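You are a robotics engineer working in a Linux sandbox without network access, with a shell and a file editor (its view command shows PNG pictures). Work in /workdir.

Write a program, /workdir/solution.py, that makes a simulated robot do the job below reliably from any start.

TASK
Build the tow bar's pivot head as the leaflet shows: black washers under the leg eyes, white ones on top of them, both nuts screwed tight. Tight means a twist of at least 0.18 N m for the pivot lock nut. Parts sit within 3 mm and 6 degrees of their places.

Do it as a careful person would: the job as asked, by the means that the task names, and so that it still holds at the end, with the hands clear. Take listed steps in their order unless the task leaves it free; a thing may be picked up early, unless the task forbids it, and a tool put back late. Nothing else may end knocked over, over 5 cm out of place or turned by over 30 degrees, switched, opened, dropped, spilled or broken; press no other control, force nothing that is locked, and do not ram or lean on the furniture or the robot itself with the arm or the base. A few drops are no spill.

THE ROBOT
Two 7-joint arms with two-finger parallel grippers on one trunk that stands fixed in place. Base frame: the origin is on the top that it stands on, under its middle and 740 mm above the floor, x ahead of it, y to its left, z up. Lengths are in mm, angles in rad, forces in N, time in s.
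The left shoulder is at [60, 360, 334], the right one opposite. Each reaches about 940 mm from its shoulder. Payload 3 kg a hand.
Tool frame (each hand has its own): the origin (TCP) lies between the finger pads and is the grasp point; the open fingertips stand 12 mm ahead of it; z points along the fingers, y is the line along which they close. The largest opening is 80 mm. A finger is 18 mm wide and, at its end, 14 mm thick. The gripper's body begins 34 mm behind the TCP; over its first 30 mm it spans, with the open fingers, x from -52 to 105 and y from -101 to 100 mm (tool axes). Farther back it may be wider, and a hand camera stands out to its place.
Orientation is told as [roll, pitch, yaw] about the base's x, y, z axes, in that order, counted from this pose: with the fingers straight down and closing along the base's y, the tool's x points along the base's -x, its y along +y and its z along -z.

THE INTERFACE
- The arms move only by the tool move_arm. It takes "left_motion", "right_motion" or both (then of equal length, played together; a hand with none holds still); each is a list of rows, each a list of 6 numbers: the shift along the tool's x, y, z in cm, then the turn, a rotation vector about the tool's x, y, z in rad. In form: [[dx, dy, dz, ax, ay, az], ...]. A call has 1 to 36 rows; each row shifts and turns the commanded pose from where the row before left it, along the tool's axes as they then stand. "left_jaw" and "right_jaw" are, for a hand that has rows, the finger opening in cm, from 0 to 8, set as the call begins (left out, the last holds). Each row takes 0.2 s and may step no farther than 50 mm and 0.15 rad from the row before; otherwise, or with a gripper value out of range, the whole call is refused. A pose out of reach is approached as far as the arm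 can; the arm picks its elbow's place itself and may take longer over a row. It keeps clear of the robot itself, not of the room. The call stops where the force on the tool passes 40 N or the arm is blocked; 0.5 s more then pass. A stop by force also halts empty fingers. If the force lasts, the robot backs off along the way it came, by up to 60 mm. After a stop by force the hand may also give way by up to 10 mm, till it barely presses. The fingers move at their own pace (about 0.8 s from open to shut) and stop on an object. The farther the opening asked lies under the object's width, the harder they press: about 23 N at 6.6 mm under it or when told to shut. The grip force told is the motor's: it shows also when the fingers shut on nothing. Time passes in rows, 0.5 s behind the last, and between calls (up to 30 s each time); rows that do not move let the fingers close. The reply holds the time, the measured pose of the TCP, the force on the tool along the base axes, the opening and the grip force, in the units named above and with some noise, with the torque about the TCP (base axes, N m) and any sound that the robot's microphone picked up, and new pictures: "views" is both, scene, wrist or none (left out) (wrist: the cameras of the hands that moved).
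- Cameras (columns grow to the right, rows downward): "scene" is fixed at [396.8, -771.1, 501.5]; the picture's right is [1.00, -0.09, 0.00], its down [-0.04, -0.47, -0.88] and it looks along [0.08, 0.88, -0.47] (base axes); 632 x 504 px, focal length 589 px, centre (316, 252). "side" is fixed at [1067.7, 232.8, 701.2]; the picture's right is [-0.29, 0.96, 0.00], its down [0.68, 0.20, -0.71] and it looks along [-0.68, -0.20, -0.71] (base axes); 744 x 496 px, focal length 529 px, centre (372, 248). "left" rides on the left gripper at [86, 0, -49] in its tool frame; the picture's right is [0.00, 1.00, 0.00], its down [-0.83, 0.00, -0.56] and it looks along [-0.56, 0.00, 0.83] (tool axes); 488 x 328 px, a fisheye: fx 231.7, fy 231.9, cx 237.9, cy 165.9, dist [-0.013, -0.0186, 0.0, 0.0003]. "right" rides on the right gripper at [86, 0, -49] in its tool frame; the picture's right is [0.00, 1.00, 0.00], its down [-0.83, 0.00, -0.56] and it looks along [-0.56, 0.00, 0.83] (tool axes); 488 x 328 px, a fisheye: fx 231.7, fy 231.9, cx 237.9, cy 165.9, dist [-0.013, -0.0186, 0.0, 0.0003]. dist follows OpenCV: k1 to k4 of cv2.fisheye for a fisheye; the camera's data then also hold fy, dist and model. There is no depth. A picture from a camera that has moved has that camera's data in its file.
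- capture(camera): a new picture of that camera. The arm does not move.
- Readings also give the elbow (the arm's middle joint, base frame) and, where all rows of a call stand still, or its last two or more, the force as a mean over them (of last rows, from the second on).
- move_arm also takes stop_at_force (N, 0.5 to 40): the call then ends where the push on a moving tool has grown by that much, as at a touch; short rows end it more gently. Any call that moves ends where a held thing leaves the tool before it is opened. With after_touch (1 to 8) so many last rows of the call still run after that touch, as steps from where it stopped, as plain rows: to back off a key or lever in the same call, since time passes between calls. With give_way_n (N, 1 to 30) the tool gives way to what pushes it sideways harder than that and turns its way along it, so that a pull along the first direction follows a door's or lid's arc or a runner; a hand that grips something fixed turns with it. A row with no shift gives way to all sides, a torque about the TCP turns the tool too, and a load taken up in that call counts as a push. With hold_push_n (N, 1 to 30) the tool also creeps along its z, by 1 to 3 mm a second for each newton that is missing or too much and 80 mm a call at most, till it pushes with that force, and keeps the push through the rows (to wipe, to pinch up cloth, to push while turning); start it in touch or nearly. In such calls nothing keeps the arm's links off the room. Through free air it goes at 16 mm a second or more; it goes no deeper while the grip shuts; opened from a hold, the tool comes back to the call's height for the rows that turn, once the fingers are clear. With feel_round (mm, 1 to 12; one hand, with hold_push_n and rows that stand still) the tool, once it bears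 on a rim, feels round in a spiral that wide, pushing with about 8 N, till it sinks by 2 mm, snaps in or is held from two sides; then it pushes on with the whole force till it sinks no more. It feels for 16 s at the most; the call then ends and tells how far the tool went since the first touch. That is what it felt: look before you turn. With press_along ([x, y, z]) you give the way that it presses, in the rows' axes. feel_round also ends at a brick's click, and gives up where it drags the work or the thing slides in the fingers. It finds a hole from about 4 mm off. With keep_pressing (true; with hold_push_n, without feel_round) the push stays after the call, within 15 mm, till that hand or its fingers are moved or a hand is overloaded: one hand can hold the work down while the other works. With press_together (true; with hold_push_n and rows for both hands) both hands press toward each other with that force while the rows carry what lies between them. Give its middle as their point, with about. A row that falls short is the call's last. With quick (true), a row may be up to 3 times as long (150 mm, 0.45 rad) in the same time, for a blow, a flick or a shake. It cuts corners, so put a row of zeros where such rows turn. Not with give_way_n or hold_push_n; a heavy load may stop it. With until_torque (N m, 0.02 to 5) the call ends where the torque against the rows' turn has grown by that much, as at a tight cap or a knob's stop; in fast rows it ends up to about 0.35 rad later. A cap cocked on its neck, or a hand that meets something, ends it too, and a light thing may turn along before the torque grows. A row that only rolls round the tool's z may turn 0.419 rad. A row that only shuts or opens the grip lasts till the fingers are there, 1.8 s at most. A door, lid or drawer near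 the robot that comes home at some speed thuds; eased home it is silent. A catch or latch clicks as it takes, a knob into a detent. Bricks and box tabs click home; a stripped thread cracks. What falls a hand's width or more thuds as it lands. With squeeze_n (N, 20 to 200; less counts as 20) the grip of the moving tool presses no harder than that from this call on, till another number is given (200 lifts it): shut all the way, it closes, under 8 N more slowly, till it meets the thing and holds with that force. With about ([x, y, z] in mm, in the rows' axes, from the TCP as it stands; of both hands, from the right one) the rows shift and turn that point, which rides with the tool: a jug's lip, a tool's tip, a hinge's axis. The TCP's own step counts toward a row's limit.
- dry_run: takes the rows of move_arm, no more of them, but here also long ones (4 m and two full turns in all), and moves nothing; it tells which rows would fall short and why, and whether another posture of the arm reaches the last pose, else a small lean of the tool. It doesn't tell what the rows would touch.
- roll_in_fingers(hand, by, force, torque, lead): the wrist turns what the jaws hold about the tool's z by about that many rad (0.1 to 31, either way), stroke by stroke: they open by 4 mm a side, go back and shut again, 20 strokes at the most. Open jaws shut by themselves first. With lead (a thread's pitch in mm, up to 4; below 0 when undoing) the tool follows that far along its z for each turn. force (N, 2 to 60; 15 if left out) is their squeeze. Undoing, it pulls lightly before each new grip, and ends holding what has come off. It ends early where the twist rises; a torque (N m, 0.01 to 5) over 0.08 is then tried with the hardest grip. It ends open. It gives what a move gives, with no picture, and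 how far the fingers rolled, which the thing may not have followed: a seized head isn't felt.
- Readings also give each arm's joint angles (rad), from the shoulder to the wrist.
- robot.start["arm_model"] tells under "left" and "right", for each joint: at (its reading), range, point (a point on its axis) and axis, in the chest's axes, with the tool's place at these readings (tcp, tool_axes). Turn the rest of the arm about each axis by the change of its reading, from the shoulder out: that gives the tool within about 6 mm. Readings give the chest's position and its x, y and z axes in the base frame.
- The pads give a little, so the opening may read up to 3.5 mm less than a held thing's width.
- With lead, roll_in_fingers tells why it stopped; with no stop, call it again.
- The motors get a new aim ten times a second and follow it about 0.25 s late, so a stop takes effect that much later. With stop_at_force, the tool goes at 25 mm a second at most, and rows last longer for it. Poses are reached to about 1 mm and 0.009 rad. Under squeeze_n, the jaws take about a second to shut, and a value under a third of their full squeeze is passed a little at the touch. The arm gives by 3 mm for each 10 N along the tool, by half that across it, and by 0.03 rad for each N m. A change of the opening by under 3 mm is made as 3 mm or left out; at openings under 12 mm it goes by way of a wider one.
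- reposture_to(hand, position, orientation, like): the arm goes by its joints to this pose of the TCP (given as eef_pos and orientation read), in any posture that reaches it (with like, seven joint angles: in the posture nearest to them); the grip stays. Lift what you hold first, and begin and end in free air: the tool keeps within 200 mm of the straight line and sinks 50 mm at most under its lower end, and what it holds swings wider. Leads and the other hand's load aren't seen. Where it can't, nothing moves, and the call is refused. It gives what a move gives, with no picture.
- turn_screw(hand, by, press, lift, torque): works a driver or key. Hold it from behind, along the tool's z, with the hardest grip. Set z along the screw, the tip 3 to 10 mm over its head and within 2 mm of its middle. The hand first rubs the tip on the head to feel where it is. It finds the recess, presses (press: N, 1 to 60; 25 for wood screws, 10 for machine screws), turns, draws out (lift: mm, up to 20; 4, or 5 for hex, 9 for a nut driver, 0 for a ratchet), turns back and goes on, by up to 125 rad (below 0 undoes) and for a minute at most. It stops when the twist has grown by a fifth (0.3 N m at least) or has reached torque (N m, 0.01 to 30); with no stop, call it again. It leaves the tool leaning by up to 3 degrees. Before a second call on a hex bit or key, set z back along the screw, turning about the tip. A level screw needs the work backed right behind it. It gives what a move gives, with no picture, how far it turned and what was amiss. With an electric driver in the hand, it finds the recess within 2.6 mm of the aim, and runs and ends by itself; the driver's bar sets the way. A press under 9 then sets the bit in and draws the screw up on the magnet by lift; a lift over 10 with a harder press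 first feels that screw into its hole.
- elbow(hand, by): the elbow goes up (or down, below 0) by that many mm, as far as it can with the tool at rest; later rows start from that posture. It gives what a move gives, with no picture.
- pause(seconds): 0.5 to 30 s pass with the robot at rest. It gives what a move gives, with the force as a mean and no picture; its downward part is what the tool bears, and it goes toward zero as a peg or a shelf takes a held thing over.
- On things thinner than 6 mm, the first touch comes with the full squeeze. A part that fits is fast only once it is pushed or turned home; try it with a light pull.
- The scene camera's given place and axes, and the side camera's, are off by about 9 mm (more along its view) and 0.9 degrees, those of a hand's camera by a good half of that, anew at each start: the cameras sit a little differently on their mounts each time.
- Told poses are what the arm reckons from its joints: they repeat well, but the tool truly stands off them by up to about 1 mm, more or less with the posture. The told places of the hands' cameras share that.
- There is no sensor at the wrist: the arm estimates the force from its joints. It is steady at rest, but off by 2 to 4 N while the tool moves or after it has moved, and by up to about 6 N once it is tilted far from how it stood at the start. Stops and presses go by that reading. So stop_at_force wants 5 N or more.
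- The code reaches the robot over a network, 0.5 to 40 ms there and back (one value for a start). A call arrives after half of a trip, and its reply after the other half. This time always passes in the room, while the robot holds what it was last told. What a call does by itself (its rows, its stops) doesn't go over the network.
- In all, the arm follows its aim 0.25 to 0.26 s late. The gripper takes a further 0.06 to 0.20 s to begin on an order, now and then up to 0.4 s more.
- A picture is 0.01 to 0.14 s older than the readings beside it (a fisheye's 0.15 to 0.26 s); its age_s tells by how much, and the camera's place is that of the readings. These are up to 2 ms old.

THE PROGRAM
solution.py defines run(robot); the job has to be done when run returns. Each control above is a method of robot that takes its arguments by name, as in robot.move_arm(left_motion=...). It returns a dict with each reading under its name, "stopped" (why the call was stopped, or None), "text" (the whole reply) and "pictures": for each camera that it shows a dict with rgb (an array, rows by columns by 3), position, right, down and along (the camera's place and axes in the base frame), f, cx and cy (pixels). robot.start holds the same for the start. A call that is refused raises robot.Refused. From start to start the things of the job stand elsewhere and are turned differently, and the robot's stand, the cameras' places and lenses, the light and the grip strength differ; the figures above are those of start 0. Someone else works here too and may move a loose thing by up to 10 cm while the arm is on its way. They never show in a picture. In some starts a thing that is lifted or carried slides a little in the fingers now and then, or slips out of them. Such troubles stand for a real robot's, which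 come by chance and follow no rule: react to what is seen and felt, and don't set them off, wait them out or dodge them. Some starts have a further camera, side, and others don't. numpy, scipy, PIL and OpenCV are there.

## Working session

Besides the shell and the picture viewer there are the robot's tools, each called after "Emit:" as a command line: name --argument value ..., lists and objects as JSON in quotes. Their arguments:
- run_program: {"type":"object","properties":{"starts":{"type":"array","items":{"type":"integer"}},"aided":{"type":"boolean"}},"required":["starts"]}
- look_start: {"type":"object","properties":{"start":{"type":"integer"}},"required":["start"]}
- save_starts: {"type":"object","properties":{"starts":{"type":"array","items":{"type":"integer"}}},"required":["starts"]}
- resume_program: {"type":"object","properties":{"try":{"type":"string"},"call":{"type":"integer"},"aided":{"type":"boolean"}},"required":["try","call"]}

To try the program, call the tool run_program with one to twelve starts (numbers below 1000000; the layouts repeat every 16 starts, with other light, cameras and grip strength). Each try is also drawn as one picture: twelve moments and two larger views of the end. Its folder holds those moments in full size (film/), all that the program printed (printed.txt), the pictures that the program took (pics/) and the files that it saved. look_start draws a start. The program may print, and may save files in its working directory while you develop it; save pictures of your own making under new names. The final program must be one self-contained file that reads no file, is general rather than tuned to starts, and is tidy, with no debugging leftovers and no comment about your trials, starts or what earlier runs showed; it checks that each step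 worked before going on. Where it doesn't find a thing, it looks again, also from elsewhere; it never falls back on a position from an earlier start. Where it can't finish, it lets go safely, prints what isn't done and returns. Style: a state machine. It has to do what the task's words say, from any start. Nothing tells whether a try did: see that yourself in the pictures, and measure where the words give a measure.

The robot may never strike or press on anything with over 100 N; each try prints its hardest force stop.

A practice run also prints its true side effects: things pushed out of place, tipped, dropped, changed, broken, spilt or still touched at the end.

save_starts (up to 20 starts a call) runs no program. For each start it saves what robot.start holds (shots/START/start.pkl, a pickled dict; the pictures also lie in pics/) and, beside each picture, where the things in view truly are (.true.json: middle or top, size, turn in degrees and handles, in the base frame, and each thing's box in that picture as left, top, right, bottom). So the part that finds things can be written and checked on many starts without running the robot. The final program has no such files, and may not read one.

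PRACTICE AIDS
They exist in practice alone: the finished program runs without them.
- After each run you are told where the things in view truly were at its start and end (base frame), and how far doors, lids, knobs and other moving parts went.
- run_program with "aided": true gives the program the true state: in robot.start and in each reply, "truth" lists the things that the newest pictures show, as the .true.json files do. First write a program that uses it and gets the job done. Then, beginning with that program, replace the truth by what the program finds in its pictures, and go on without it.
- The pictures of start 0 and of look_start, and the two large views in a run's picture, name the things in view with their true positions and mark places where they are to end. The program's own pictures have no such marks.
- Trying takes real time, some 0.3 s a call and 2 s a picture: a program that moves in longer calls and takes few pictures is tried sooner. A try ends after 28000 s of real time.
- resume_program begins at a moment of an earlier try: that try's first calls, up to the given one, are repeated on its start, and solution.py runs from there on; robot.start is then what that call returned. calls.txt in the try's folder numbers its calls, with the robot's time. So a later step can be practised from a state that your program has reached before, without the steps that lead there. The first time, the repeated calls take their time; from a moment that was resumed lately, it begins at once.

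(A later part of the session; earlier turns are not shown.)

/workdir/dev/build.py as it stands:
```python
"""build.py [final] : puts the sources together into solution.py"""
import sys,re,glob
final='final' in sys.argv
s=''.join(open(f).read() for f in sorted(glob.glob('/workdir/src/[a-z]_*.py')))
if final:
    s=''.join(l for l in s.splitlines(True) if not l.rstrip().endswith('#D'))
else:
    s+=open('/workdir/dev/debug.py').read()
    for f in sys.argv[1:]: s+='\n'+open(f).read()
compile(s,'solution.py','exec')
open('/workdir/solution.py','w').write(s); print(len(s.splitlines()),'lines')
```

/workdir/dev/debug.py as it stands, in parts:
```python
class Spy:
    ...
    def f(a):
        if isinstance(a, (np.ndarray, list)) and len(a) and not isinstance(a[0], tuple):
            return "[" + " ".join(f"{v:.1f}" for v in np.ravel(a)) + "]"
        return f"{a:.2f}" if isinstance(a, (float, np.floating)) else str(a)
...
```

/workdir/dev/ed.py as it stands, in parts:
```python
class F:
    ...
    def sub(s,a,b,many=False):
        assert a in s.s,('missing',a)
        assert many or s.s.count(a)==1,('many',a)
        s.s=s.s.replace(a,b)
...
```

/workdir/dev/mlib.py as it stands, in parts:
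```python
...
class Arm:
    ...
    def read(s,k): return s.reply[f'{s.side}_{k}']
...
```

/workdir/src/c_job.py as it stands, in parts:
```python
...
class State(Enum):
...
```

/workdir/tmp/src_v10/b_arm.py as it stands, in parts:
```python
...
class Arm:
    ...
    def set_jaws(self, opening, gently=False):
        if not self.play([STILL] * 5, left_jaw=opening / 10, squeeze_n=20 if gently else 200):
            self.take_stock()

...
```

```bash
cd /workdir; ls; diff solution.py tmp/final_v1.py && echo same; grep -n "def tighten" -A90 src/c_job.py
```

```text
dev
pics
runs
shots
solution.py
src
start0
tmp
same
588:    def tighten(self):
589-        """Turns on in small steps till the nut forces the jaws apart, and measures the twist."""
590-        arm, earlier = self.arm, self.attempt("tighten the nut", 12)
591-        turned = 0
592-        while turned < 750 and not self.jaws_forced(0.45):
593-            if arm.width < NUT.width - NUT.give:
594-                return State.RECOVER
595-            self.turn_nut(3)
596-            turned += 3
597-        spread, twist = arm.width - self.flats, arm.twist()
598-        arm.set_jaws(NUT.width + PLAY)
599-        twist -= arm.twist()
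600-        note("  tight", turned // 3, twist, spread, self.flats, self.underside())  #D
601-        if twist < TIGHT + 0.07 and earlier < 5:
602-            arm.roll(-4.5 * spread - 2)
603-            arm.set_jaws(0)
604-            return State.TIGHTEN
605-        if twist < TIGHT:
606-            self.faults.append(f"a nut took a twist of only {twist:.2f} N m")
607-        return State.RELEASE
608-
609-    def release(self):
610-        """Opens the hand round the part, which is on its pin or bolt."""
611-        self.arm.ease()
612-        self.let_go()
613-        return State.PRESS if self.kind is WHITE else State.VERIFY
614-
615-    def press(self):
616-        """Pushes the washer home with the fingertips, which also feel whether it is there."""
617-        arm, seated = self.arm, self.step.seat + self.kind.height + TIP
618-        arm.move(arm.pose.at(seated + 9), step=8)
619-        arm.set_jaws(28)
620-        for again in range(3):
621-            if again:
622-                arm.feel_for_hole(2.5)
623-            if arm.lower(arm.pose.p[2] - seated + 3.5):
624-                arm.move(arm.pose.moved(-3 * UP), step=1)
625-            note("  pressed", arm.p[2] - seated, arm.reply["left_contact_force"])  #D
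626-            if arm.p[2] < seated + 1.9:
627-                break
628-        rise = arm.p[2] - seated
629-        self.felt_home = rise < 1.9
630-        return State.VERIFY if rise > -2.2 else State.SEARCH
631-
632-    def verify(self):
633-        """Looks whether the part sits in its place, and the leg on that side points its way."""
634-        step, kind = self.step, self.kind
635-        earlier = self.attempt(f"see the {kind.name} in its place", 12)
636-        self.arm.move(self.arm.pose.at(max(self.arm.pose.p[2], BOLT_TOP) + 25), step=10)
637-        target = point_of(self.yoke, (step.x, 0, step.seat + kind.height))
638-        yaw = self.yoke[3] + (180 if step.x > 0 else 0) + (0, 30, -30)[earlier % 3]
639-        pictures = self.look_twice(target, 170 - target[2], (38, 26, 14), yaw)
640-        if not pictures or not self.follow_yoke(pictures):
641-            return State.LOCATE
642-        self.leg = self.askew_leg(pictures)
643-        if self.leg is not None and earlier < 4:
644-            return State.STRAIGHTEN
645-        seat = self.seat_of(step)
646-        place, quality = assess(pictures, kind, seat, kind.leeway(1.5, 1, 3, 2))
647-        note("  seated", place - seat, quality, self.felt_home)  #D
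648-        if quality < 0.65 or place[2] > seat[2] + 2.5 or not self.felt_home:
649-            guesses = (seat + (0, 0, rise, 0, 0, 0) for rise in range(4, 25, 4))
650-            caught, merit = best(assess(pictures, kind, guess, kind.leeway(2, 2, 4, 5))
651-                                 for guess in guesses)
652-            note("  caught?", caught - seat, merit)  #D
653-            if merit > max(quality + 0.1, 0.85) and caught[2] > seat[2] + 3:
654-                self.part, self.close_ups = caught, pictures
655-                return State.GRASP
656-            if quality < 0.72 and earlier < 2:
657-                return State.VERIFY
658-            if quality < (0.5 if self.felt_home else 0.72):
659-                return State.SEARCH
660-        if self.leg is not None:
661-            self.faults.append("a leg stands askew")
662-        self.done, self.ruled_out, self.leg = self.done + 1, [], None
663-        self.tries.clear()
664-        return State.CHOOSE
665-
666-    def leg_step(self):
667-        """The step that has put a leg on the present step's bolt, if any has."""
668-        begun = STEPS[:self.done + 1]
669-        return next((step for step in begun if step.kind is LEG and step.x == self.step.x), None)
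670-
671-    def askew_leg(self, pictures):
672-        """The place of the leg on the present step's bolt, if it does not point its way."""
673-        if not self.leg_step():
674-            return None
675-        for plate in self.bodies(step for step in STEPS[:self.done] if step.kind is PLATE):
676-            pictures = [picture.without(picture.silhouette(plate)) for picture in pictures]
677-        seat = self.seat_of(self.leg_step())
678-        guesses = (seat + (0, 0, 0, turn, 0, 0) for turn in range(-30, 31, 6))
```

```bash
cd /workdir; sed -n 470,612p src/c_job.py; grep -n "def twist" -A16 src/b_arm.py; grep -n "def set_jaws" -A25 src/b_arm.py; grep -n "def roll" -A25 src/b_arm.py; ls runs | tail -5; ls runs/057* | head -30
```

```text
            way_down = [pose.moved(28 * way_up), pose.moved(overshoot * UP)]
            if self.travel(pose.back(35), self.grip.width + PLAY, way_down):
                break
        else:
            return State.HOOK if may_hook else State.NUDGE
        place, share = fit([self.picture()], kind, self.part, kind.leeway(1.5, 0, 1))
        note("  above", pose.p, pose.yaw, pose.lean, "moved", place - self.part, share, pic=True)  #D
        if share < 0.33 or apart(place, self.part) > 3:
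            return State.CHOOSE
        pose, self.part = pose.moved(place[:3] - self.part[:3]), place
        if arm.home_in(pose.moved(28 * way_up)) and not arm.lower(19, way_up, step=3):
            arm.lower(9, way_up, step=1)
        note("  down", arm.p - pose.p, bool(arm.reply["stopped"]), arm.reply["left_contact_force"])  #D
        leeway = 2.2 + overshoot * (tilt_of(place) < 8) if kind.thin or kind is self.sought else 6
        if arm.p[2] - pose.p[2] > leeway:
            self.tries.update([self.spot(), self.mark(self.grip, pose)])
            arm.move(pose.moved(35 * way_up), step=10)
            return State.CHOOSE
        arm.ease()
        arm.set_jaws(0, gently=kind.thin)
        self.take_up(place)
        note("  gripped", arm.width, arm.reply["left_grip_force"], self.held)  #D
        self.held[1], self.held[4] = 0, 0
        self.held[3] = 30 * round(self.held[3] / 30) if kind.period else 0
        if not self.holds():
            self.tries.update([self.spot(), self.mark(self.grip, pose)])
            return State.RECOVER
        arm.move(arm.pose.moved(15 * way_up), step=5)
        return State.CARRY if kind is self.step.kind and abs(self.held[5]) < 8 else State.SET_DOWN

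    # ----- putting it on -----

    def see_in_hand(self, picture, leeway):
        """Finds the part between the fingers; tells the share of its edges that fit."""
        inside = picture.in_hand(self.arm.p, self.arm.axes)
        spread = np.array(self.kind.leeway(1, 0.5, 1, 2)) * leeway
        place, share = fit([inside], self.kind, self.held, spread, (2 * leeway + 1, 2.5, 2, 1.5))
        note("  in hand", place, "moved", place - self.held, share)  #D
        return place, share

    def hand_over_seat(self, height):
        """The hand's poses that hold the part level over its seat, its underside at that height."""
        origin = point_of(self.yoke, (self.step.x, 0, height))
        if self.kind.period:
            yaws = self.step.yaw - self.held[3] + np.arange(0, 360, self.kind.period)
        else:
            yaws = (180 if self.step.x > 0 else 0) + np.array([0, -15, 15, -30, 30, 180])
        poses = [Pose(origin, self.yoke[3] + yaw, self.held[5]) for yaw in yaws]
        return [wound(pose.moved(-pose.axes @ self.held[:3])) for pose in poses]

    def carry(self):
        """Brings the part over its seat, and checks its place in the hand and the yoke's."""
        self.attempt(f"bring the {self.kind.name} to the yoke", 16)
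        if not any(map(self.travel, self.hand_over_seat(BOLT_TOP + 28))):
            return State.SET_DOWN
        picture = self.picture()
        held, share = self.see_in_hand(picture, 1)
        if share < 0.4:
            held, share = best(self.see_in_hand(picture, leeway) for leeway in (1, 3, 6))
        if share > 0.3:
            self.held = held
        if share <= 0.3 or abs(held[5]) > (4 if self.kind is NUT else 8):
            return State.SET_DOWN
        return State.INSERT if self.follow_yoke([picture]) else State.LOCATE

    def insert(self):
        """Lowers the part over its pin or bolt, feeling for the hole where it catches."""
        earlier = self.attempt(f"fit the {self.kind.name}", 10)
        step, arm, self.felt_home = self.step, self.arm, False
        above = min(self.hand_over_seat(step.entry + 3), key=lambda pose: abs(pose.yaw - arm.pose.yaw))
        clear = above.moved((BOLT_TOP - step.entry) * UP)
        bottom = max(above.p[2] - (step.entry + 3 - step.seat) - 1.5, LOWEST_TCP)
        if arm.move(clear, step=8) and step.entry < BOLT_TOP:
            arm.lower(BOLT_TOP - step.entry - 3, step=4)
        if self.holds() and not arm.reply["stopped"] and arm.home_in(above):
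            for again in range(3):
                if again:
                    arm.feel_for_hole(3)
                    note("  felt", self.underside(), (arm.p - above.p)[:2], arm.reply["left_contact_force"])  #D
                for reach, pace in ((6, 1), (80, 2)):
                    left = arm.pose.p[2] - bottom
                    if left > 0.3 and self.holds() and arm.lower(min(reach, left), step=pace):
                        break
                note("  lowered", self.underside(), bool(arm.reply["stopped"]), arm.reply["left_contact_force"], (arm.p - above.p)[:2])  #D
                if not self.holds():
                    break
                if self.underside() < step.home and (again or step.kind is not NUT):
                    self.felt_home = True
                    return State.SCREW if step.kind is NUT else State.RELEASE
        if not self.holds():
            return State.RECOVER
        arm.move(arm.pose.at(clear.p[2]), step=5)
        return State.SET_DOWN if self.kind.thin or earlier % 2 else State.CARRY

    def turn_nut(self, angle, **controls):
        """Turns the nut on by up to that angle, with a new grip first if the wrist needs room."""
        arm, middle = self.arm, easy_yaw(self.arm.p)
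        if arm.pose.yaw - (middle - WRIST_SWING) < 12:
            arm.set_jaws(NUT.width + PLAY)
            arm.roll(-60 * ((middle + WRIST_SWING - arm.pose.yaw) // 60))
            arm.set_jaws(0)
        return arm.roll(min(angle, arm.pose.yaw - (middle - WRIST_SWING)), THREAD_LEAD, **controls)

    def jaws_forced(self, by):
        """Whether the nut, by holding fast, has forced the jaws so far apart."""
        self.flats = min(self.flats, self.arm.width)
        return self.arm.width > self.flats + by

    def screw(self):
        """Runs the nut down till it is nearly on its washer."""
        self.flats = self.arm.width
        left = (min(self.underside(), THREAD_START) - self.step.seat - 0.7) / THREAD_LEAD * 360
        while left > 2 and self.holds() and not self.jaws_forced(0.5):
            self.attempt("run the nut down", 120)
            left -= self.turn_nut(left, until_torque=0.2)
            note("  stroke", left, self.underside(), self.arm.width, self.arm.reply["left_contact_force"], self.arm.reply["stopped"])  #D
        return State.TIGHTEN

    def tighten(self):
        """Turns on in small steps till the nut forces the jaws apart, and measures the twist."""
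        arm, earlier = self.arm, self.attempt("tighten the nut", 12)
        turned = 0
        while turned < 750 and not self.jaws_forced(0.45):
            if arm.width < NUT.width - NUT.give:
                return State.RECOVER
            self.turn_nut(3)
            turned += 3
        spread, twist = arm.width - self.flats, arm.twist()
        arm.set_jaws(NUT.width + PLAY)
        twist -= arm.twist()
        note("  tight", turned // 3, twist, spread, self.flats, self.underside())  #D
        if twist < TIGHT + 0.07 and earlier < 5:
            arm.roll(-4.5 * spread - 2)
            arm.set_jaws(0)
            return State.TIGHTEN
        if twist < TIGHT:
            self.faults.append(f"a nut took a twist of only {twist:.2f} N m")
        return State.RELEASE

    def release(self):
        """Opens the hand round the part, which is on its pin or bolt."""
        self.arm.ease()
        self.let_go()
199:    def twist(self):
200-        """The torque against turning clockwise, as a mean of several readings."""
201-        readings = []
202-        for _ in range(12):
203-            self.play([STILL])
204-            readings.append(self.reply["left_torque"][2])
205-        return float(np.mean(readings))
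206-
207-    def park_other(self):
208-        model = self.robot.start["arm_model"]["right"]
209-        p, tool = np.array(model["tcp"], float), np.array(model["tool_axes"]).T
210-        for joint in reversed(range(7)):
211-            turn = Rotation.from_rotvec(np.array(model["axis"][joint])
212-                                        * (PARKED[joint] - model["at"][joint])).as_matrix()
213-            p, tool = model["point"][joint] + turn @ (p - model["point"][joint]), turn @ tool
214-        self.reply = self.robot.reposture_to(
215-            hand="right", position=(p + self.robot.start["chest position"]).tolist(),
183:    def set_jaws(self, opening, gently=False):
184-        if not self.play([STILL] * 5, left_jaw=opening / 10, squeeze_n=20 if gently else 200):
185-            self.take_stock()
186-
187-    def feel_for_hole(self, radius):
188-        down = -UP @ self.aimed_axes @ FINGERS_DOWN
189-        self.play([STILL] * 3, hold_push_n=8, feel_round=radius, press_along=down.tolist())
190-        self.take_stock()
191-
192-    def roll(self, angle, lead=0.0, **controls):
193-        """Turns clockwise about the TCP, sinking by the lead for each turn; tells how far."""
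194-        yaw = self.pose.yaw
195-        end = replace(self.pose.moved(-lead * angle / 360 * UP), yaw=yaw - angle)
196-        self.move(end, turn=22, **controls)
197-        return yaw - self.pose.yaw
198-
199-    def twist(self):
200-        """The torque against turning clockwise, as a mean of several readings."""
201-        readings = []
202-        for _ in range(12):
203-            self.play([STILL])
204-            readings.append(self.reply["left_torque"][2])
205-        return float(np.mean(readings))
206-
207-    def park_other(self):
208-        model = self.robot.start["arm_model"]["right"]
192:    def roll(self, angle, lead=0.0, **controls):
193-        """Turns clockwise about the TCP, sinking by the lead for each turn; tells how far."""
194-        yaw = self.pose.yaw
195-        end = replace(self.pose.moved(-lead * angle / 360 * UP), yaw=yaw - angle)
196-        self.move(end, turn=22, **controls)
197-        return yaw - self.pose.yaw
198-
199-    def twist(self):
200-        """The torque against turning clockwise, as a mean of several readings."""
201-        readings = []
202-        for _ in range(12):
203-            self.play([STILL])
204-            readings.append(self.reply["left_torque"][2])
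205-        return float(np.mean(readings))
206-
207-    def park_other(self):
208-        model = self.robot.start["arm_model"]["right"]
209-        p, tool = np.array(model["tcp"], float), np.array(model["tool_axes"]).T
210-        for joint in reversed(range(7)):
211-            turn = Rotation.from_rotvec(np.array(model["axis"][joint])
212-                                        * (PARKED[joint] - model["at"][joint])).as_matrix()
213-            p, tool = model["point"][joint] + turn @ (p - model["point"][joint]), turn @ tool
214-        self.reply = self.robot.reposture_to(
215-            hand="right", position=(p + self.robot.start["chest position"]).tolist(),
216-            orientation=Rotation.from_matrix(tool @ FINGERS_DOWN).as_euler("xyz").tolist(),
217-            like=list(PARKED))
057_start167
057_start168
057_start170
057_start172
057_start173
runs/057_start160:
calls.txt
film
film.png
pics
printed.txt
solution.py

runs/057_start161:
calls.txt
film
film.png
pics
printed.txt
solution.py

runs/057_start162:
calls.txt
film
film.png
pics
printed.txt
solution.py

runs/057_start163:
calls.txt
film
film.png
pics
printed.txt
```

```bash
cd /workdir; cat runs/057_start165/printed.txt; wc -l runs/057_start165/calls.txt; grep -n '"left_jaw": 0\b\|left_jaw' runs/057_start165/calls.txt | tail -50 | cut -c1-260
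```

```text
The pivot head is put together, but a nut took a twist of only 0.17 N m
984 runs/057_start165/calls.txt
```

```bash
cd /workdir; grep -h "  tight" runs/053_*/log.txt runs/054_*/log.txt runs/055_*/log.txt runs/056_*/log.txt runs/052_*/log.txt 2>/dev/null | cut -c1-140 | tail -80
```

```text
  tight 76 0.33 0.80 23.20 54.98
  tight 66 0.24 0.80 23.20 56.56
  tight 2 0.36 0.80 23.20 56.56
  tight 59 0.46 1.00 23.00 56.27
  tight 59 0.44 0.70 23.00 56.38
  tight 58 0.35 0.80 23.00 56.98
  tight 50 0.42 0.80 23.00 57.10
  tight 50 0.22 0.90 23.10 56.01
  tight 2 0.37 0.90 23.10 56.71
  tight 58 0.26 0.90 23.10 56.58
  tight 37 0.29 0.70 23.10 57.31
  tight 42 0.24 0.70 23.10 56.61
  tight 2 0.29 0.70 23.10 56.41
  tight 38 0.32 0.60 23.00 57.16
  tight 65 0.28 0.60 23.20 56.47
  tight 37 0.24 0.50 23.00 56.27
  tight 2 0.33 0.70 23.00 56.87
  tight 41 0.26 0.50 23.00 56.74
  tight 94 0.37 0.60 23.50 56.38
  tight 52 0.23 1.00 23.50 56.39
  tight 2 0.33 0.60 23.50 56.09
  tight 53 0.31 0.80 23.20 56.75
  tight 38 0.34 0.80 23.20 56.78
  tight 44 0.27 0.70 23.20 57.00
  tight 68 0.27 0.70 23.20 57.20
  tight 56 0.21 0.70 23.10 57.32
  tight 2 0.37 0.70 23.10 56.92
  tight 44 0.25 1.00 23.10 56.40
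  tight 40 0.26 0.60 23.10 56.86
  tight 64 0.37 0.90 23.10 56.38
```

```bash
cd /workdir; head -3 runs/057_start165/calls.txt | cut -c1-400; echo ...; grep -n "jaw" runs/057_start165/calls.txt | tail -40 | cut -c1-300; sed -n 780,984p runs/057_start165/calls.txt | cut -c1-200 | tail -130
```

```text
1 4.0 s reposture_to
2 6.0 s move_arm
3 6.0 s dry_run
...
855 999.4 s move_arm
856 1001.1 s move_arm
857 1004.0 s move_arm
858 1005.9 s move_arm
859 1008.9 s move_arm
860 1010.6 s move_arm
861 1013.5 s move_arm
862 1015.2 s move_arm
863 1017.4 s move_arm
864 1018.5 s move_arm
865 1020.2 s move_arm
866 1022.0 s move_arm
867 1024.9 s move_arm
868 1026.6 s move_arm
869 1029.9 s move_arm
870 1031.6 s move_arm
871 1034.5 s move_arm
872 1036.3 s move_arm
873 1040.0 s move_arm
874 1041.3 s move_arm
875 1043.0 s move_arm
876 1045.9 s move_arm
877 1047.9 s move_arm
878 1051.6 s move_arm
879 1053.3 s move_arm
880 1056.2 s move_arm
881 1058.1 s move_arm
882 1061.5 s move_arm
883 1063.2 s move_arm
884 1066.1 s move_arm
885 1068.0 s move_arm
886 1070.9 s move_arm
887 1072.8 s move_arm
888 1075.9 s move_arm
889 1077.6 s move_arm
890 1078.9 s move_arm
891 1079.8 s move_arm
892 1080.7 s move_arm
893 1081.7 s move_arm
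894 1082.6 s move_arm
895 1083.5 s move_arm
896 1084.4 s move_arm
897 1085.3 s move_arm
898 1086.2 s move_arm
899 1087.2 s move_arm
900 1088.1 s move_arm
901 1089.0 s move_arm
902 1089.9 s move_arm
903 1090.8 s move_arm
904 1091.7 s move_arm
905 1092.7 s move_arm
906 1093.6 s move_arm
907 1094.5 s move_arm
908 1095.4 s move_arm
909 1096.3 s move_arm
910 1097.2 s move_arm
911 1098.2 s move_arm
912 1099.1 s move_arm
913 1100.0 s move_arm
914 1100.9 s move_arm
915 1101.8 s move_arm
916 1102.8 s move_arm
917 1103.7 s move_arm
918 1104.6 s move_arm
919 1105.5 s move_arm
920 1106.4 s move_arm
921 1107.3 s move_arm
922 1108.2 s move_arm
923 1109.2 s move_arm
924 1110.1 s move_arm
925 1111.0 s move_arm
926 1111.9 s move_arm
927 1112.8 s move_arm
928 1113.8 s move_arm
929 1114.7 s move_arm
930 1115.6 s move_arm
931 1116.5 s move_arm
932 1117.4 s move_arm
933 1118.3 s move_arm
934 1119.3 s move_arm
935 1120.2 s move_arm
936 1121.1 s move_arm
937 1122.0 s move_arm
938 1123.0 s move_arm
939 1123.9 s move_arm
940 1124.8 s move_arm
941 1125.7 s move_arm
942 1126.6 s move_arm
943 1127.5 s move_arm
944 1128.5 s move_arm
945 1129.4 s move_arm
946 1130.3 s move_arm
947 1131.2 s move_arm
948 1132.1 s move_arm
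949 1133.0 s move_arm
950 1134.1 s move_arm
951 1135.6 s move_arm
952 1136.3 s move_arm
953 1137.0 s move_arm
954 1137.7 s move_arm
955 1138.4 s move_arm
956 1139.2 s move_arm
957 1139.9 s move_arm
958 1140.6 s move_arm
959 1141.3 s move_arm
960 1142.0 s move_arm
961 1142.8 s move_arm
962 1143.5 s move_arm
963 1145.9 s move_arm
964 1146.7 s move_arm
965 1147.4 s move_arm
966 1148.1 s move_arm
967 1148.8 s move_arm
968 1149.5 s move_arm
969 1150.2 s move_arm
970 1151.0 s move_arm
971 1151.7 s move_arm
972 1152.4 s move_arm
973 1153.1 s move_arm
974 1153.8 s move_arm
975 1154.5 s move_arm
976 1155.5 s move_arm
977 1157.0 s move_arm
978 1158.3 s move_arm
979 1158.4 s dry_run
980 1166.1 s move_arm
981 1167.2 s move_arm
982 1167.3 s dry_run
983 1168.8 s move_arm
984 1170.4 s move_arm
```

```bash
cd /workdir/dev && python3 - <<'E'
from ed import F
with F('src/c_job.py') as f:
    f.sub("""            arm.set_jaws(0)
            return State.TIGHTEN
""","""            arm.set_jaws(0)
            self.flats = arm.width
            return State.TIGHTEN
""")
E
cd /workdir; python3 dev/build.py; grep -n "def play" -A40 src/b_arm.py; python3 -c "import ast;ast.parse(open('solution.py').read())"
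```

```text
1912 lines
138:    def play(self, rows, look=False, **controls):
139-        """Sends rows in as many calls as it takes; tells whether they all ran."""
140-        while rows:
141-            part, rows = rows[:36], rows[36:]
142-            views = "wrist" if look and not rows else "none"
143-            self.reply = self.robot.move_arm(left_motion=part, views=views, **controls)
144-            if self.reply["stopped"]:
145-                return False
146-        return True
147-
148-    def move(self, *path, step=40, turn=7.5, look=False, **controls):
149-        """Goes along the path and tells whether it got to the end."""
150-        rows = self.rows(path, step, turn)
151-        if rows:
152-            self.pose, self.aimed_axes = path[-1], path[-1].axes
153-        ran = self.play(rows + [STILL] * (1 + look), look, **controls)
154-        twist = Rotation.from_matrix(self.axes.T @ self.aimed_axes).magnitude()
155-        arrived = ran and twist < 0.04 and np.linalg.norm(self.p - self.pose.p) < 5
156-        if not ran and "stop_at_force" in controls and twist < 0.02:
157-            self.take_place()
158-        elif not arrived:
159-            if ran: note("SHORT", self.p - self.pose.p, twist, controls)  #D
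160-            self.take_stock()
161-        return arrived
162-
163-    def home_in(self, pose):
164-        """Goes to a pose close by, in as many goes as it takes to get right onto it."""
165-        for _ in range(4):
166-            self.take_place()
167-            if not self.move(pose, step=8):
168-                return False
169-            if apart(self.p, pose.p) < 0.35 and abs(self.p[2] - pose.p[2]) < 0.7:
170-                break
171-        return True
172-
173-    def lower(self, distance, along=UP, step=1.5):
174-        """Goes down gently, by that distance or till it touches; tells whether it touched."""
175-        self.move(self.pose.moved(-distance * along), step=step, stop_at_force=6)
176-        return bool(self.reply["stopped"])
177-
178-    def ease(self):
```

Emit:
run_program --starts '[165,166,162,170,172]'

```text
start 165: the program ran to its end; ended at 1092 s after 893 calls; force stops 0; side effects: none; picture: runs/058_start165/film.png
truly, at the start (base frame, mm): tow bar yoke middle [350.0, -12.0, 37.0], turned 44.0 degrees; pivot bushing middle [103.0, -196.0, 20.0], turned 46.0 degrees; black thrust washer middle [262.0, -327.0, 15.0], turned 46.0 degrees; leg eye middle [579.0, 75.0, 16.0], turned 45.0 degrees; white thrust washer middle [207.0, -275.0, 15.0], turned 46.0 degrees; pivot bolt washer middle [459.0, -199.0, 2.0], turned -39.0 degrees; pivot bushing middle [186.0, -109.0, 20.0], turned 46.0 degrees; black thrust washer middle [324.0, -261.0, 15.0], turned 46.0 degrees; leg eye middle [632.0, 128.0, 16.0], turned 45.0 degrees; white thrust washer middle [269.0, -210.0, 15.0], turned 46.0 degrees; pivot bolt washer middle [250.0, -153.0, 6.0], turned -17.0 degrees; leg bumper middle [144.0, -153.0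, 18.0], turned 46.0 degrees; yoke top plate middle [534.0, 216.0, 17.0], turned 45.0 degrees; pivot lock nut middle [713.0, 141.0, 12.0], turned 45.0 degrees; pivot lock nut middle [660.0, 194.0, 12.0], turned 45.0 degrees; pivot leg tray middle [594.0, 156.0, 7.0], turned 45.0 degrees
truly, at the end (base frame, mm): tow bar yoke middle [349.0, -11.0, 37.0], turned 44.0 degrees; pivot bushing middle [361.0, -90.0, 27.0], turned -132.0 degrees; black thrust washer middle [361.0, -91.0, 14.0], turned 135.0 degrees; leg eye middle [376.0, -122.0, 27.0], turned 25.0 degrees; white thrust washer middle [362.0, -91.0, 41.0], turned -165.0 degrees; pivot bolt washer middle [362.0, -90.0, 52.0], turned 179.0 degrees; pivot bushing middle [428.0, -27.0, 27.0], turned -89.0 degrees; black thrust washer middle [428.0, -27.0, 14.0], turned -76.0 degrees; leg eye middle [459.0, -44.0, 27.0], turned 61.0 degrees; white thrust washer middle [429.0, -27.0, 41.0], turned -59.0 degrees; pivot bolt washer middle [428.0, -27.0, 52.0], turned 174.0 degrees; leg bumper middle [395.0, -59.0, 26.0], turned 89.0 degrees; yoke top plate middle [395.0, -59.0, 47.0], turned 44.0 degrees; pivot lock nut middle [428.0, -27.0, 62.0], turned 172.0 degrees; pivot lock nut middle [362.0, -91.0, 62.0], turned 175.0 degrees; pivot washer tray middle [224.0, -229.0, 7.0], turned 46.0 degrees
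The pivot head is built and both nuts are tight.

start 166: the program ran to its end; ended at 1377 s after 1472 calls; force stops 1, the hardest at 40 N; side effects: none; picture: runs/058_start166/film.png
truly, at the start (base frame, mm): tow bar yoke middle [374.0, 8.0, 37.0], turned 48.0 degrees; pivot bushing middle [134.0, -148.0, 20.0], turned 45.0 degrees; black thrust washer middle [290.0, -283.0, 15.0], turned 45.0 degrees; leg eye middle [614.0, 110.0, 16.0], turned 45.0 degrees; white thrust washer middle [237.0, -230.0, 15.0], turned 45.0 degrees; pivot bolt washer middle [142.0, -276.0, 2.0], turned 73.0 degrees; pivot bushing middle [219.0, -64.0, 20.0], turned 45.0 degrees; black thrust washer middle [354.0, -219.0, 15.0], turned 45.0 degrees; leg eye middle [668.0, 164.0, 16.0], turned 45.0 degrees; white thrust washer middle [301.0, -166.0, 15.0], turned 45.0 degrees; pivot bolt washer middle [231.0, 68.0, 2.0], turned -83.0 degrees; leg bumper middle [177.0, -106.0, 18.0], turned 45.0 degrees; yoke top plate middle [569.0, 251.0, 17.0], turned 45.0 degrees; pivot lock nut middle [749.0, 176.0, 12.0], turned 45.0 degrees; pivot lock nut middle [696.0, 229.0, 12.0], turned 45.0 degrees; pivot leg tray middle [629.0, 191.0, 7.0], turned 45.0 degrees
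truly, at the end (base frame, mm): tow bar yoke middle [372.0, 11.0, 37.0], turned 47.0 degrees; pivot bushing middle [389.0, -68.0, 27.0], turned -101.0 degrees; black thrust washer middle [388.0, -68.0, 14.0], turned 152.0 degrees; leg eye middle [405.0, -99.0, 27.0], turned 28.0 degrees; white thrust washer middle [389.0, -69.0, 41.0], turned 169.0 degrees; pivot bolt washer middle [389.0, -68.0, 52.0], turned -141.0 degrees; pivot bushing middle [451.0, -1.0, 27.0], turned -88.0 degrees; black thrust washer middle [452.0, -1.0, 14.0], turned -58.0 degrees; leg eye middle [482.0, -17.0, 27.0], turned 62.0 degrees; white thrust washer middle [452.0, -1.0, 41.0], turned -75.0 degrees; pivot bolt washer middle [452.0, -2.0, 52.0], turned -60.0 degrees; leg bumper middle [420.0, -35.0, 26.0], turned 77.0 degrees; yoke top plate middle [420.0, -34.0, 47.0], turned 47.0 degrees; pivot lock nut middle [452.0, -1.0, 62.0], turned 174.0 degrees; pivot lock nut middle [389.0, -68.0, 62.0], turned 173.0 degrees; pivot washer tray middle [255.0, -184.0, 7.0], turned 45.0 degrees
The pivot head is built and both nuts are tight.

start 162: the program ran to its end; ended at 1330 s after 887 calls; force stops 1, the hardest at 40 N; side effects: none; picture: runs/058_start162/film.png
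truly, at the start (base frame, mm): tow bar yoke middle [411.0, 9.0, 37.0], turned 47.0 degrees; pivot bushing middle [149.0, -166.0, 20.0], turned 45.0 degrees; black thrust washer middle [305.0, -300.0, 15.0], turned 45.0 degrees; leg eye middle [614.0, 110.0, 16.0], turned 45.0 degrees; white thrust washer middle [252.0, -247.0, 15.0], turned 45.0 degrees; pivot bolt washer middle [380.0, -301.0, 10.0], turned -160.0 degrees; pivot bushing middle [234.0, -81.0, 20.0], turned 45.0 degrees; black thrust washer middle [369.0, -236.0, 15.0], turned 45.0 degrees; leg eye middle [668.0, 164.0, 16.0], turned 45.0 degrees; white thrust washer middle [316.0, -183.0, 15.0], turned 45.0 degrees; pivot bolt washer middle [465.0, -145.0, 2.0], turned -162.0 degrees; leg bumper middle [192.0, -123.0, 18.0], turned 45.0 degrees; yoke top plate middle [569.0, 251.0, 17.0], turned 45.0 degrees; pivot lock nut middle [749.0, 176.0, 12.0], turned 45.0 degrees; pivot lock nut middle [696.0, 229.0, 12.0], turned 45.0 degrees; pivot leg tray middle [629.0, 191.0, 7.0], turned 45.0 degrees
truly, at the end (base frame, mm): tow bar yoke middle [408.0, 10.0, 37.0], turned 46.0 degrees; pivot bushing middle [424.0, -68.0, 28.0], turned -151.0 degrees; black thrust washer middle [424.0, -68.0, 14.0], turned 166.0 degrees; leg eye middle [441.0, -99.0, 27.0], turned 29.0 degrees; white thrust washer middle [488.0, -3.0, 41.0], turned -73.0 degrees; pivot bolt washer middle [425.0, -69.0, 52.0], turned -44.0 degrees; pivot bushing middle [488.0, -2.0, 27.0], turned -87.0 degrees; black thrust washer middle [488.0, -2.0, 14.0], turned -73.0 degrees; leg eye middle [519.0, -18.0, 27.0], turned 63.0 degrees; white thrust washer middle [425.0, -69.0, 41.0], turned 170.0 degrees; pivot bolt washer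 middle [489.0, -2.0, 52.0], turned 60.0 degrees; leg bumper middle [457.0, -36.0, 26.0], turned 76.0 degrees; yoke top plate middle [456.0, -35.0, 47.0], turned 46.0 degrees; pivot lock nut middle [424.0, -69.0, 62.0], turned 178.0 degrees; pivot lock nut middle [488.0, -3.0, 62.0], turned 159.0 degrees; pivot washer tray middle [270.0, -201.0, 7.0], turned 45.0 degrees
The pivot head is built and both nuts are tight.

start 170: the program ran to its end; ended at 1185 s after 1480 calls; force stops 0; side effects: none; picture: runs/058_start170/film.png
truly, at the start (base frame, mm): tow bar yoke middle [350.0, -18.0, 37.0], turned 43.0 degrees; pivot bushing middle [116.0, -194.0, 20.0], turned 38.0 degrees; black thrust washer middle [254.0, -346.0, 15.0], turned 38.0 degrees; leg eye middle [579.0, 75.0, 16.0], turned 45.0 degrees; white thrust washer middle [208.0, -287.0, 15.0], turned 38.0 degrees; pivot bolt washer middle [216.0, -352.0, 6.0], turned -171.0 degrees; pivot bushing middle [211.0, -120.0, 20.0], turned 38.0 degrees; black thrust washer middle [325.0, -291.0, 15.0], turned 38.0 degrees; leg eye middle [632.0, 128.0, 16.0], turned 45.0 degrees; white thrust washer middle [279.0, -232.0, 15.0], turned 38.0 degrees; pivot bolt washer middle [207.0, 35.0, 2.0], turned -114.0 degrees; leg bumper middle [163.0, -157.0, 18.0], turned 38.0 degrees; yoke top plate middle [534.0, 216.0, 17.0], turned 45.0 degrees; pivot lock nut middle [713.0, 141.0, 12.0], turned 45.0 degrees; pivot lock nut middle [660.0, 194.0, 12.0], turned 45.0 degrees; pivot leg tray middle [594.0, 156.0, 7.0], turned 45.0 degrees
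truly, at the end (base frame, mm): tow bar yoke middle [349.0, -17.0, 37.0], turned 41.0 degrees; pivot bushing middle [357.0, -97.0, 27.0], turned 172.0 degrees; black thrust washer middle [357.0, -97.0, 14.0], turned 89.0 degrees; leg eye middle [371.0, -129.0, 27.0], turned 22.0 degrees; white thrust washer middle [358.0, -98.0, 41.0], turned 92.0 degrees; pivot bolt washer middle [428.0, -37.0, 52.0], turned 32.0 degrees; pivot bushing middle [427.0, -37.0, 27.0], turned -99.0 degrees; black thrust washer middle [427.0, -37.0, 14.0], turned -71.0 degrees; leg eye middle [456.0, -56.0, 27.0], turned 57.0 degrees; white thrust washer middle [427.0, -38.0, 41.0], turned -72.0 degrees; pivot bolt washer middle [357.0, -98.0, 52.0], turned 144.0 degrees; leg bumper middle [392.0, -68.0, 26.0], turned 66.0 degrees; yoke top plate middle [392.0, -67.0, 47.0], turned 41.0 degrees; pivot lock nut middle [358.0, -98.0, 62.0], turned -130.0 degrees; pivot lock nut middle [427.0, -37.0, 62.0], turned -129.0 degrees; pivot washer tray middle [231.0, -244.0, 7.0], turned 38.0 degrees
The pivot head is built and both nuts are tight.

start 172: the program ran to its end; ended at 1338 s after 1213 calls; force stops 0; side effects: none; picture: runs/058_start172/film.png
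truly, at the start (base frame, mm): tow bar yoke middle [396.0, -1.0, 37.0], turned 61.0 degrees; pivot bushing middle [134.0, -148.0, 20.0], turned 45.0 degrees; black thrust washer middle [290.0, -283.0, 15.0], turned 45.0 degrees; leg eye middle [614.0, 110.0, 16.0], turned 45.0 degrees; white thrust washer middle [237.0, -230.0, 15.0], turned 45.0 degrees; pivot bolt washer middle [195.0, -379.0, 2.0], turned -44.0 degrees; pivot bushing middle [219.0, -64.0, 20.0], turned 45.0 degrees; black thrust washer middle [354.0, -219.0, 15.0], turned 45.0 degrees; leg eye middle [668.0, 164.0, 16.0], turned 45.0 degrees; white thrust washer middle [301.0, -166.0, 15.0], turned 45.0 degrees; pivot bolt washer middle [209.0, 39.0, 2.0], turned -80.0 degrees; leg bumper middle [177.0, -106.0, 18.0], turned 45.0 degrees; yoke top plate middle [569.0, 251.0, 17.0], turned 45.0 degrees; pivot lock nut middle [749.0, 176.0, 12.0], turned 45.0 degrees; pivot lock nut middle [696.0, 229.0, 12.0], turned 45.0 degrees; brown bullet plug middle [546.0, 443.0, 7.0], turned -135.0 degrees
truly, at the end (base frame, mm): tow bar yoke middle [396.0, -1.0, 37.0], turned 61.0 degrees; pivot bushing middle [476.0, 8.0, 27.0], turned 169.0 degrees; black thrust washer middle [432.0, -73.0, 14.0], turned 151.0 degrees; leg eye middle [457.0, -97.0, 27.0], turned 45.0 degrees; white thrust washer middle [432.0, -73.0, 41.0], turned -163.0 degrees; pivot bolt washer middle [432.0, -73.0, 52.0], turned 88.0 degrees; pivot bushing middle [432.0, -73.0, 27.0], turned -176.0 degrees; black thrust washer middle [476.0, 7.0, 14.0], turned -29.0 degrees; leg eye middle [511.0, 1.0, 27.0], turned 79.0 degrees; white thrust washer middle [477.0, 7.0, 41.0], turned -14.0 degrees; pivot bolt washer middle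 [477.0, 7.0, 52.0], turned -38.0 degrees; leg bumper middle [454.0, -33.0, 26.0], turned 106.0 degrees; yoke top plate middle [454.0, -33.0, 47.0], turned 61.0 degrees; pivot lock nut middle [432.0, -73.0, 62.0], turned 176.0 degrees; pivot lock nut middle [476.0, 7.0, 62.0], turned -109.0 degrees; pivot washer tray middle [255.0, -184.0, 7.0], turned 45.0 degrees
The pivot head is built and both nuts are tight.
```

```bash
cd /workdir; for d in runs/058_* runs/057_*; do echo $d $(stat -c %y $d/calls.txt | cut -c12-19) $(ls -tr --time-style=+%T -l $d/pics | sed -n '2p;$p' | awk '{print $6}') $(grep -c dry_run $d/calls.txt) $(grep -c move_arm $d/calls.txt) $(ls $d/pics | grep -c png); done; nproc; uptime; grep -h "  tight" runs/058_*/log.txt
```

```text
runs/058_start162 00:00:00 00:00:00 00:00:00 141 745 136
runs/058_start165 00:00:00 00:00:00 00:00:00 294 598 108
runs/058_start166 00:00:00 00:00:00 00:00:00 750 721 126
runs/058_start170 00:00:00 00:00:00 00:00:00 854 625 127
runs/058_start172 00:00:00 00:00:00 00:00:00 368 844 133
runs/057_start160 00:00:00 00:00:00 00:00:00 102 598 106
runs/057_start161 00:00:00 00:00:00 00:00:00 115 603 111
runs/057_start162 00:00:00 00:00:00 00:00:00 127 710 123
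runs/057_start163 00:00:00 00:00:00 00:00:00 109 782 112
runs/057_start164 00:00:00 00:00:00 00:00:00 121 661 124
runs/057_start165 00:00:00 00:00:00 00:00:00 272 711 108
runs/057_start166 00:00:00 00:00:00 00:00:00 765 766 137
runs/057_start167 00:00:00 00:00:00 00:00:00 139 699 139
runs/057_start168 00:00:00 00:00:00 00:00:00 129 678 129
runs/057_start170 00:00:00 00:00:00 00:00:00 824 627 133
runs/057_start172 00:00:00 00:00:00 00:00:00 367 714 127
runs/057_start173 00:00:00 00:00:00 00:00:00 978 592 107
2
 12:01:37 up 21:28,  0 users,  load average: 0.06, 0.04, 0.08
  tight 88 0.18 0.60 23.40 56.46
  tight 2 0.29 0.80 23.20 56.26
  tight 82 0.26 1.00 23.20 56.48
  tight 61 0.19 0.80 23.00 56.21
  tight 2 0.35 0.80 23.00 56.01
  tight 38 0.26 0.80 23.00 55.79
  tight 66 0.42 0.70 23.20 56.49
  tight 81 0.46 0.80 23.00 57.02
  tight 59 0.31 0.50 22.90 55.84
  tight 39 0.43 0.80 23.10 58.24
  tight 37 0.22 0.80 23.20 57.18
  tight 2 0.21 0.80 23.20 57.39
  tight 2 0.19 0.60 23.20 57.78
  tight 2 0.29 0.60 23.20 57.98
  tight 37 0.13 0.80 23.20 58.48
  tight 2 0.22 0.80 23.20 58.48
  tight 2 0.24 0.80 23.20 58.08
  tight 2 0.21 0.60 23.20 57.88
  tight 2 0.25 0.60 23.20 58.18
  tight 2 0.29 0.80 23.20 57.98
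```

```bash
cd /workdir; for s in 166 162; do echo == $s; grep -n -i "stop\|SHORT" runs/058_start$s/log.txt | head -10 | cut -c1-220; grep -n -i "stop" runs/058_start$s/calls.txt | head; done; grep -c "RECOVER\|SEARCH" runs/058_*/log.txt
```

```text
== 166
210:  !! 363 move_arm stopped in row 1 (left hand): the force on the tool passed its limit at 40 N (the readings are from after the stop); the commanded pose is now the measured one
213:  recover [401.7 146.4 12.4] 33.40 stopped in row 1 (left hand): the force on the tool passed its limit at 40 N (the readings are from after the stop); the commanded pose is now the measured one
327:  !! 1171 move_arm stopped in row 8 (left hand): the torque grew by the amount asked; the commanded pose is now the measured one
328:  stroke 1320.00 62.79 23.30 [0.6 0.4 -0.2] stopped in row 8 (left hand): the torque grew by the amount asked; the commanded pose is now the measured one
329:  !! 1172 move_arm stopped in row 3 (left hand): the torque grew by the amount asked; the commanded pose is now the measured one
330:  stroke 1278.16 62.59 23.30 [0.9 0.5 2.5] stopped in row 3 (left hand): the torque grew by the amount asked; the commanded pose is now the measured one
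363:  !! 1322 move_arm stopped in row 14 (left hand): the torque grew by the amount asked; the commanded pose is now the measured one
364:  stroke 1675.03 64.11 23.30 [0.8 -0.6 1.9] stopped in row 14 (left hand): the torque grew by the amount asked; the commanded pose is now the measured one
366:  !! 1330 move_arm stopped in row 7 (left hand): the torque grew by the amount asked; the commanded pose is now the measured one
367:  stroke 1306.26 62.71 23.30 [1.7 1.2 1.6] stopped in row 7 (left hand): the torque grew by the amount asked; the commanded pose is now the measured one
== 162
88:  !! 158 move_arm stopped in row 1 (left hand): the force on the tool passed its limit at 40 N (the readings are from after the stop); the commanded pose is now the measured one
363:  !! 757 move_arm stopped in row 3 (left hand): the torque grew by the amount asked; the commanded pose is now the measured one
364:  stroke 682.64 59.48 23.60 [0.5 -2.3 1.0] stopped in row 3 (left hand): the torque grew by the amount asked; the commanded pose is now the measured one
runs/058_start162/log.txt:2
runs/058_start165/log.txt:0
runs/058_start166/log.txt:3
runs/058_start170/log.txt:2
runs/058_start172/log.txt:4
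```

```bash
cd /workdir; python3 dev/build.py final; awk 'length>104' solution.py | wc -l; diff solution.py tmp/final_v1.py; python3 -m pyflakes solution.py 2>&1 | head; cp solution.py tmp/final_v2.py; for d in runs/05[23]_*; do s=${d##*start}; echo -n "L$((s%16)):$(grep -c dry_run $d/calls.txt) "; done; echo; sed -n 203,214p runs/058_start166/log.txt | cut -c1-170; echo; sed -n 80,92p runs/058_start162/log.txt | cut -c1-170
```

```text
1811 lines
0
1492d1491
<             self.flats = arm.width
python3.13: No module named pyflakes
L9:533 L7:127 L8:105 L9:321 L10:776 L14:153 L15:620 L0:108 L1:113 L2:112 L3:108 L5:507 L6:6899 
CHOOSE 10 t=562 #349
bolt washer [(1.1, 403, 145), (0.56, 142, -277), (0.52, 142, -276)]
INSPECT 10 t=562 #349
  lt washer [402.5 145.9 -0.0 0.0] 1.83 leaning [402.4 145.9 -0.1 0.0 -1.1 0.5] 1.84 pic82
GRASP 10 t=566 #353
  above [402.5 145.9 9.5] -150.00 0 moved [-0.6 0.0 0.0 0.0 0.0 0.0] 0.91 pic83
  down [0.0 0.2 2.9] True [0.7 -1.3 1.7]
  !! 363 move_arm stopped in row 1 (left hand): the force on the tool passed its limit at 40 N (the readings are from after the stop); the commanded pose is now the measu
  gripped 33.40 0.40 [0.1 0.5 -12.4 150.0 0.0 -0.3]
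RECOVER 10 t=579 #363
  recover [401.7 146.4 12.4] 33.40 stopped in row 1 (left hand): the force on the tool passed its limit at 40 N (the readings are from after the stop); the commanded pose
SEARCH 10 t=582 #365

  set down [425.1 160.4 0.0] [425.0 161.1 12.5] -132.81 0.43 True
CHOOSE 3 t=241 #146
black thrust washer [(1.1, 426, 161), (0.6, 306, -300), (0.55, 305, -300)]
INSPECT 3 t=241 #146
  st washer [425.7 161.5 -0.4 0.0] 1.77 leaning [425.6 161.4 -0.7 0.0 -0.6 0.3] 1.76 pic41
GRASP 3 t=244 #150
  above [425.9 161.7 9.0] -135.00 0 moved [-0.4 -0.0 0.0 0.0 0.0 0.0] 0.80 pic42
  down [0.5 0.1 3.3] True [0.5 -1.2 2.6]
  !! 158 move_arm stopped in row 1 (left hand): the force on the tool passed its limit at 40 N (the readings are from after the stop); the commanded pose is now the measu
  gripped 45.60 7.00 [0.4 -0.4 -12.5 135.1 -0.1 -0.1]
CARRY 3 t=256 #159
SET_DOWN 3 t=256 #159
RECOVER 3 t=256 #159
```

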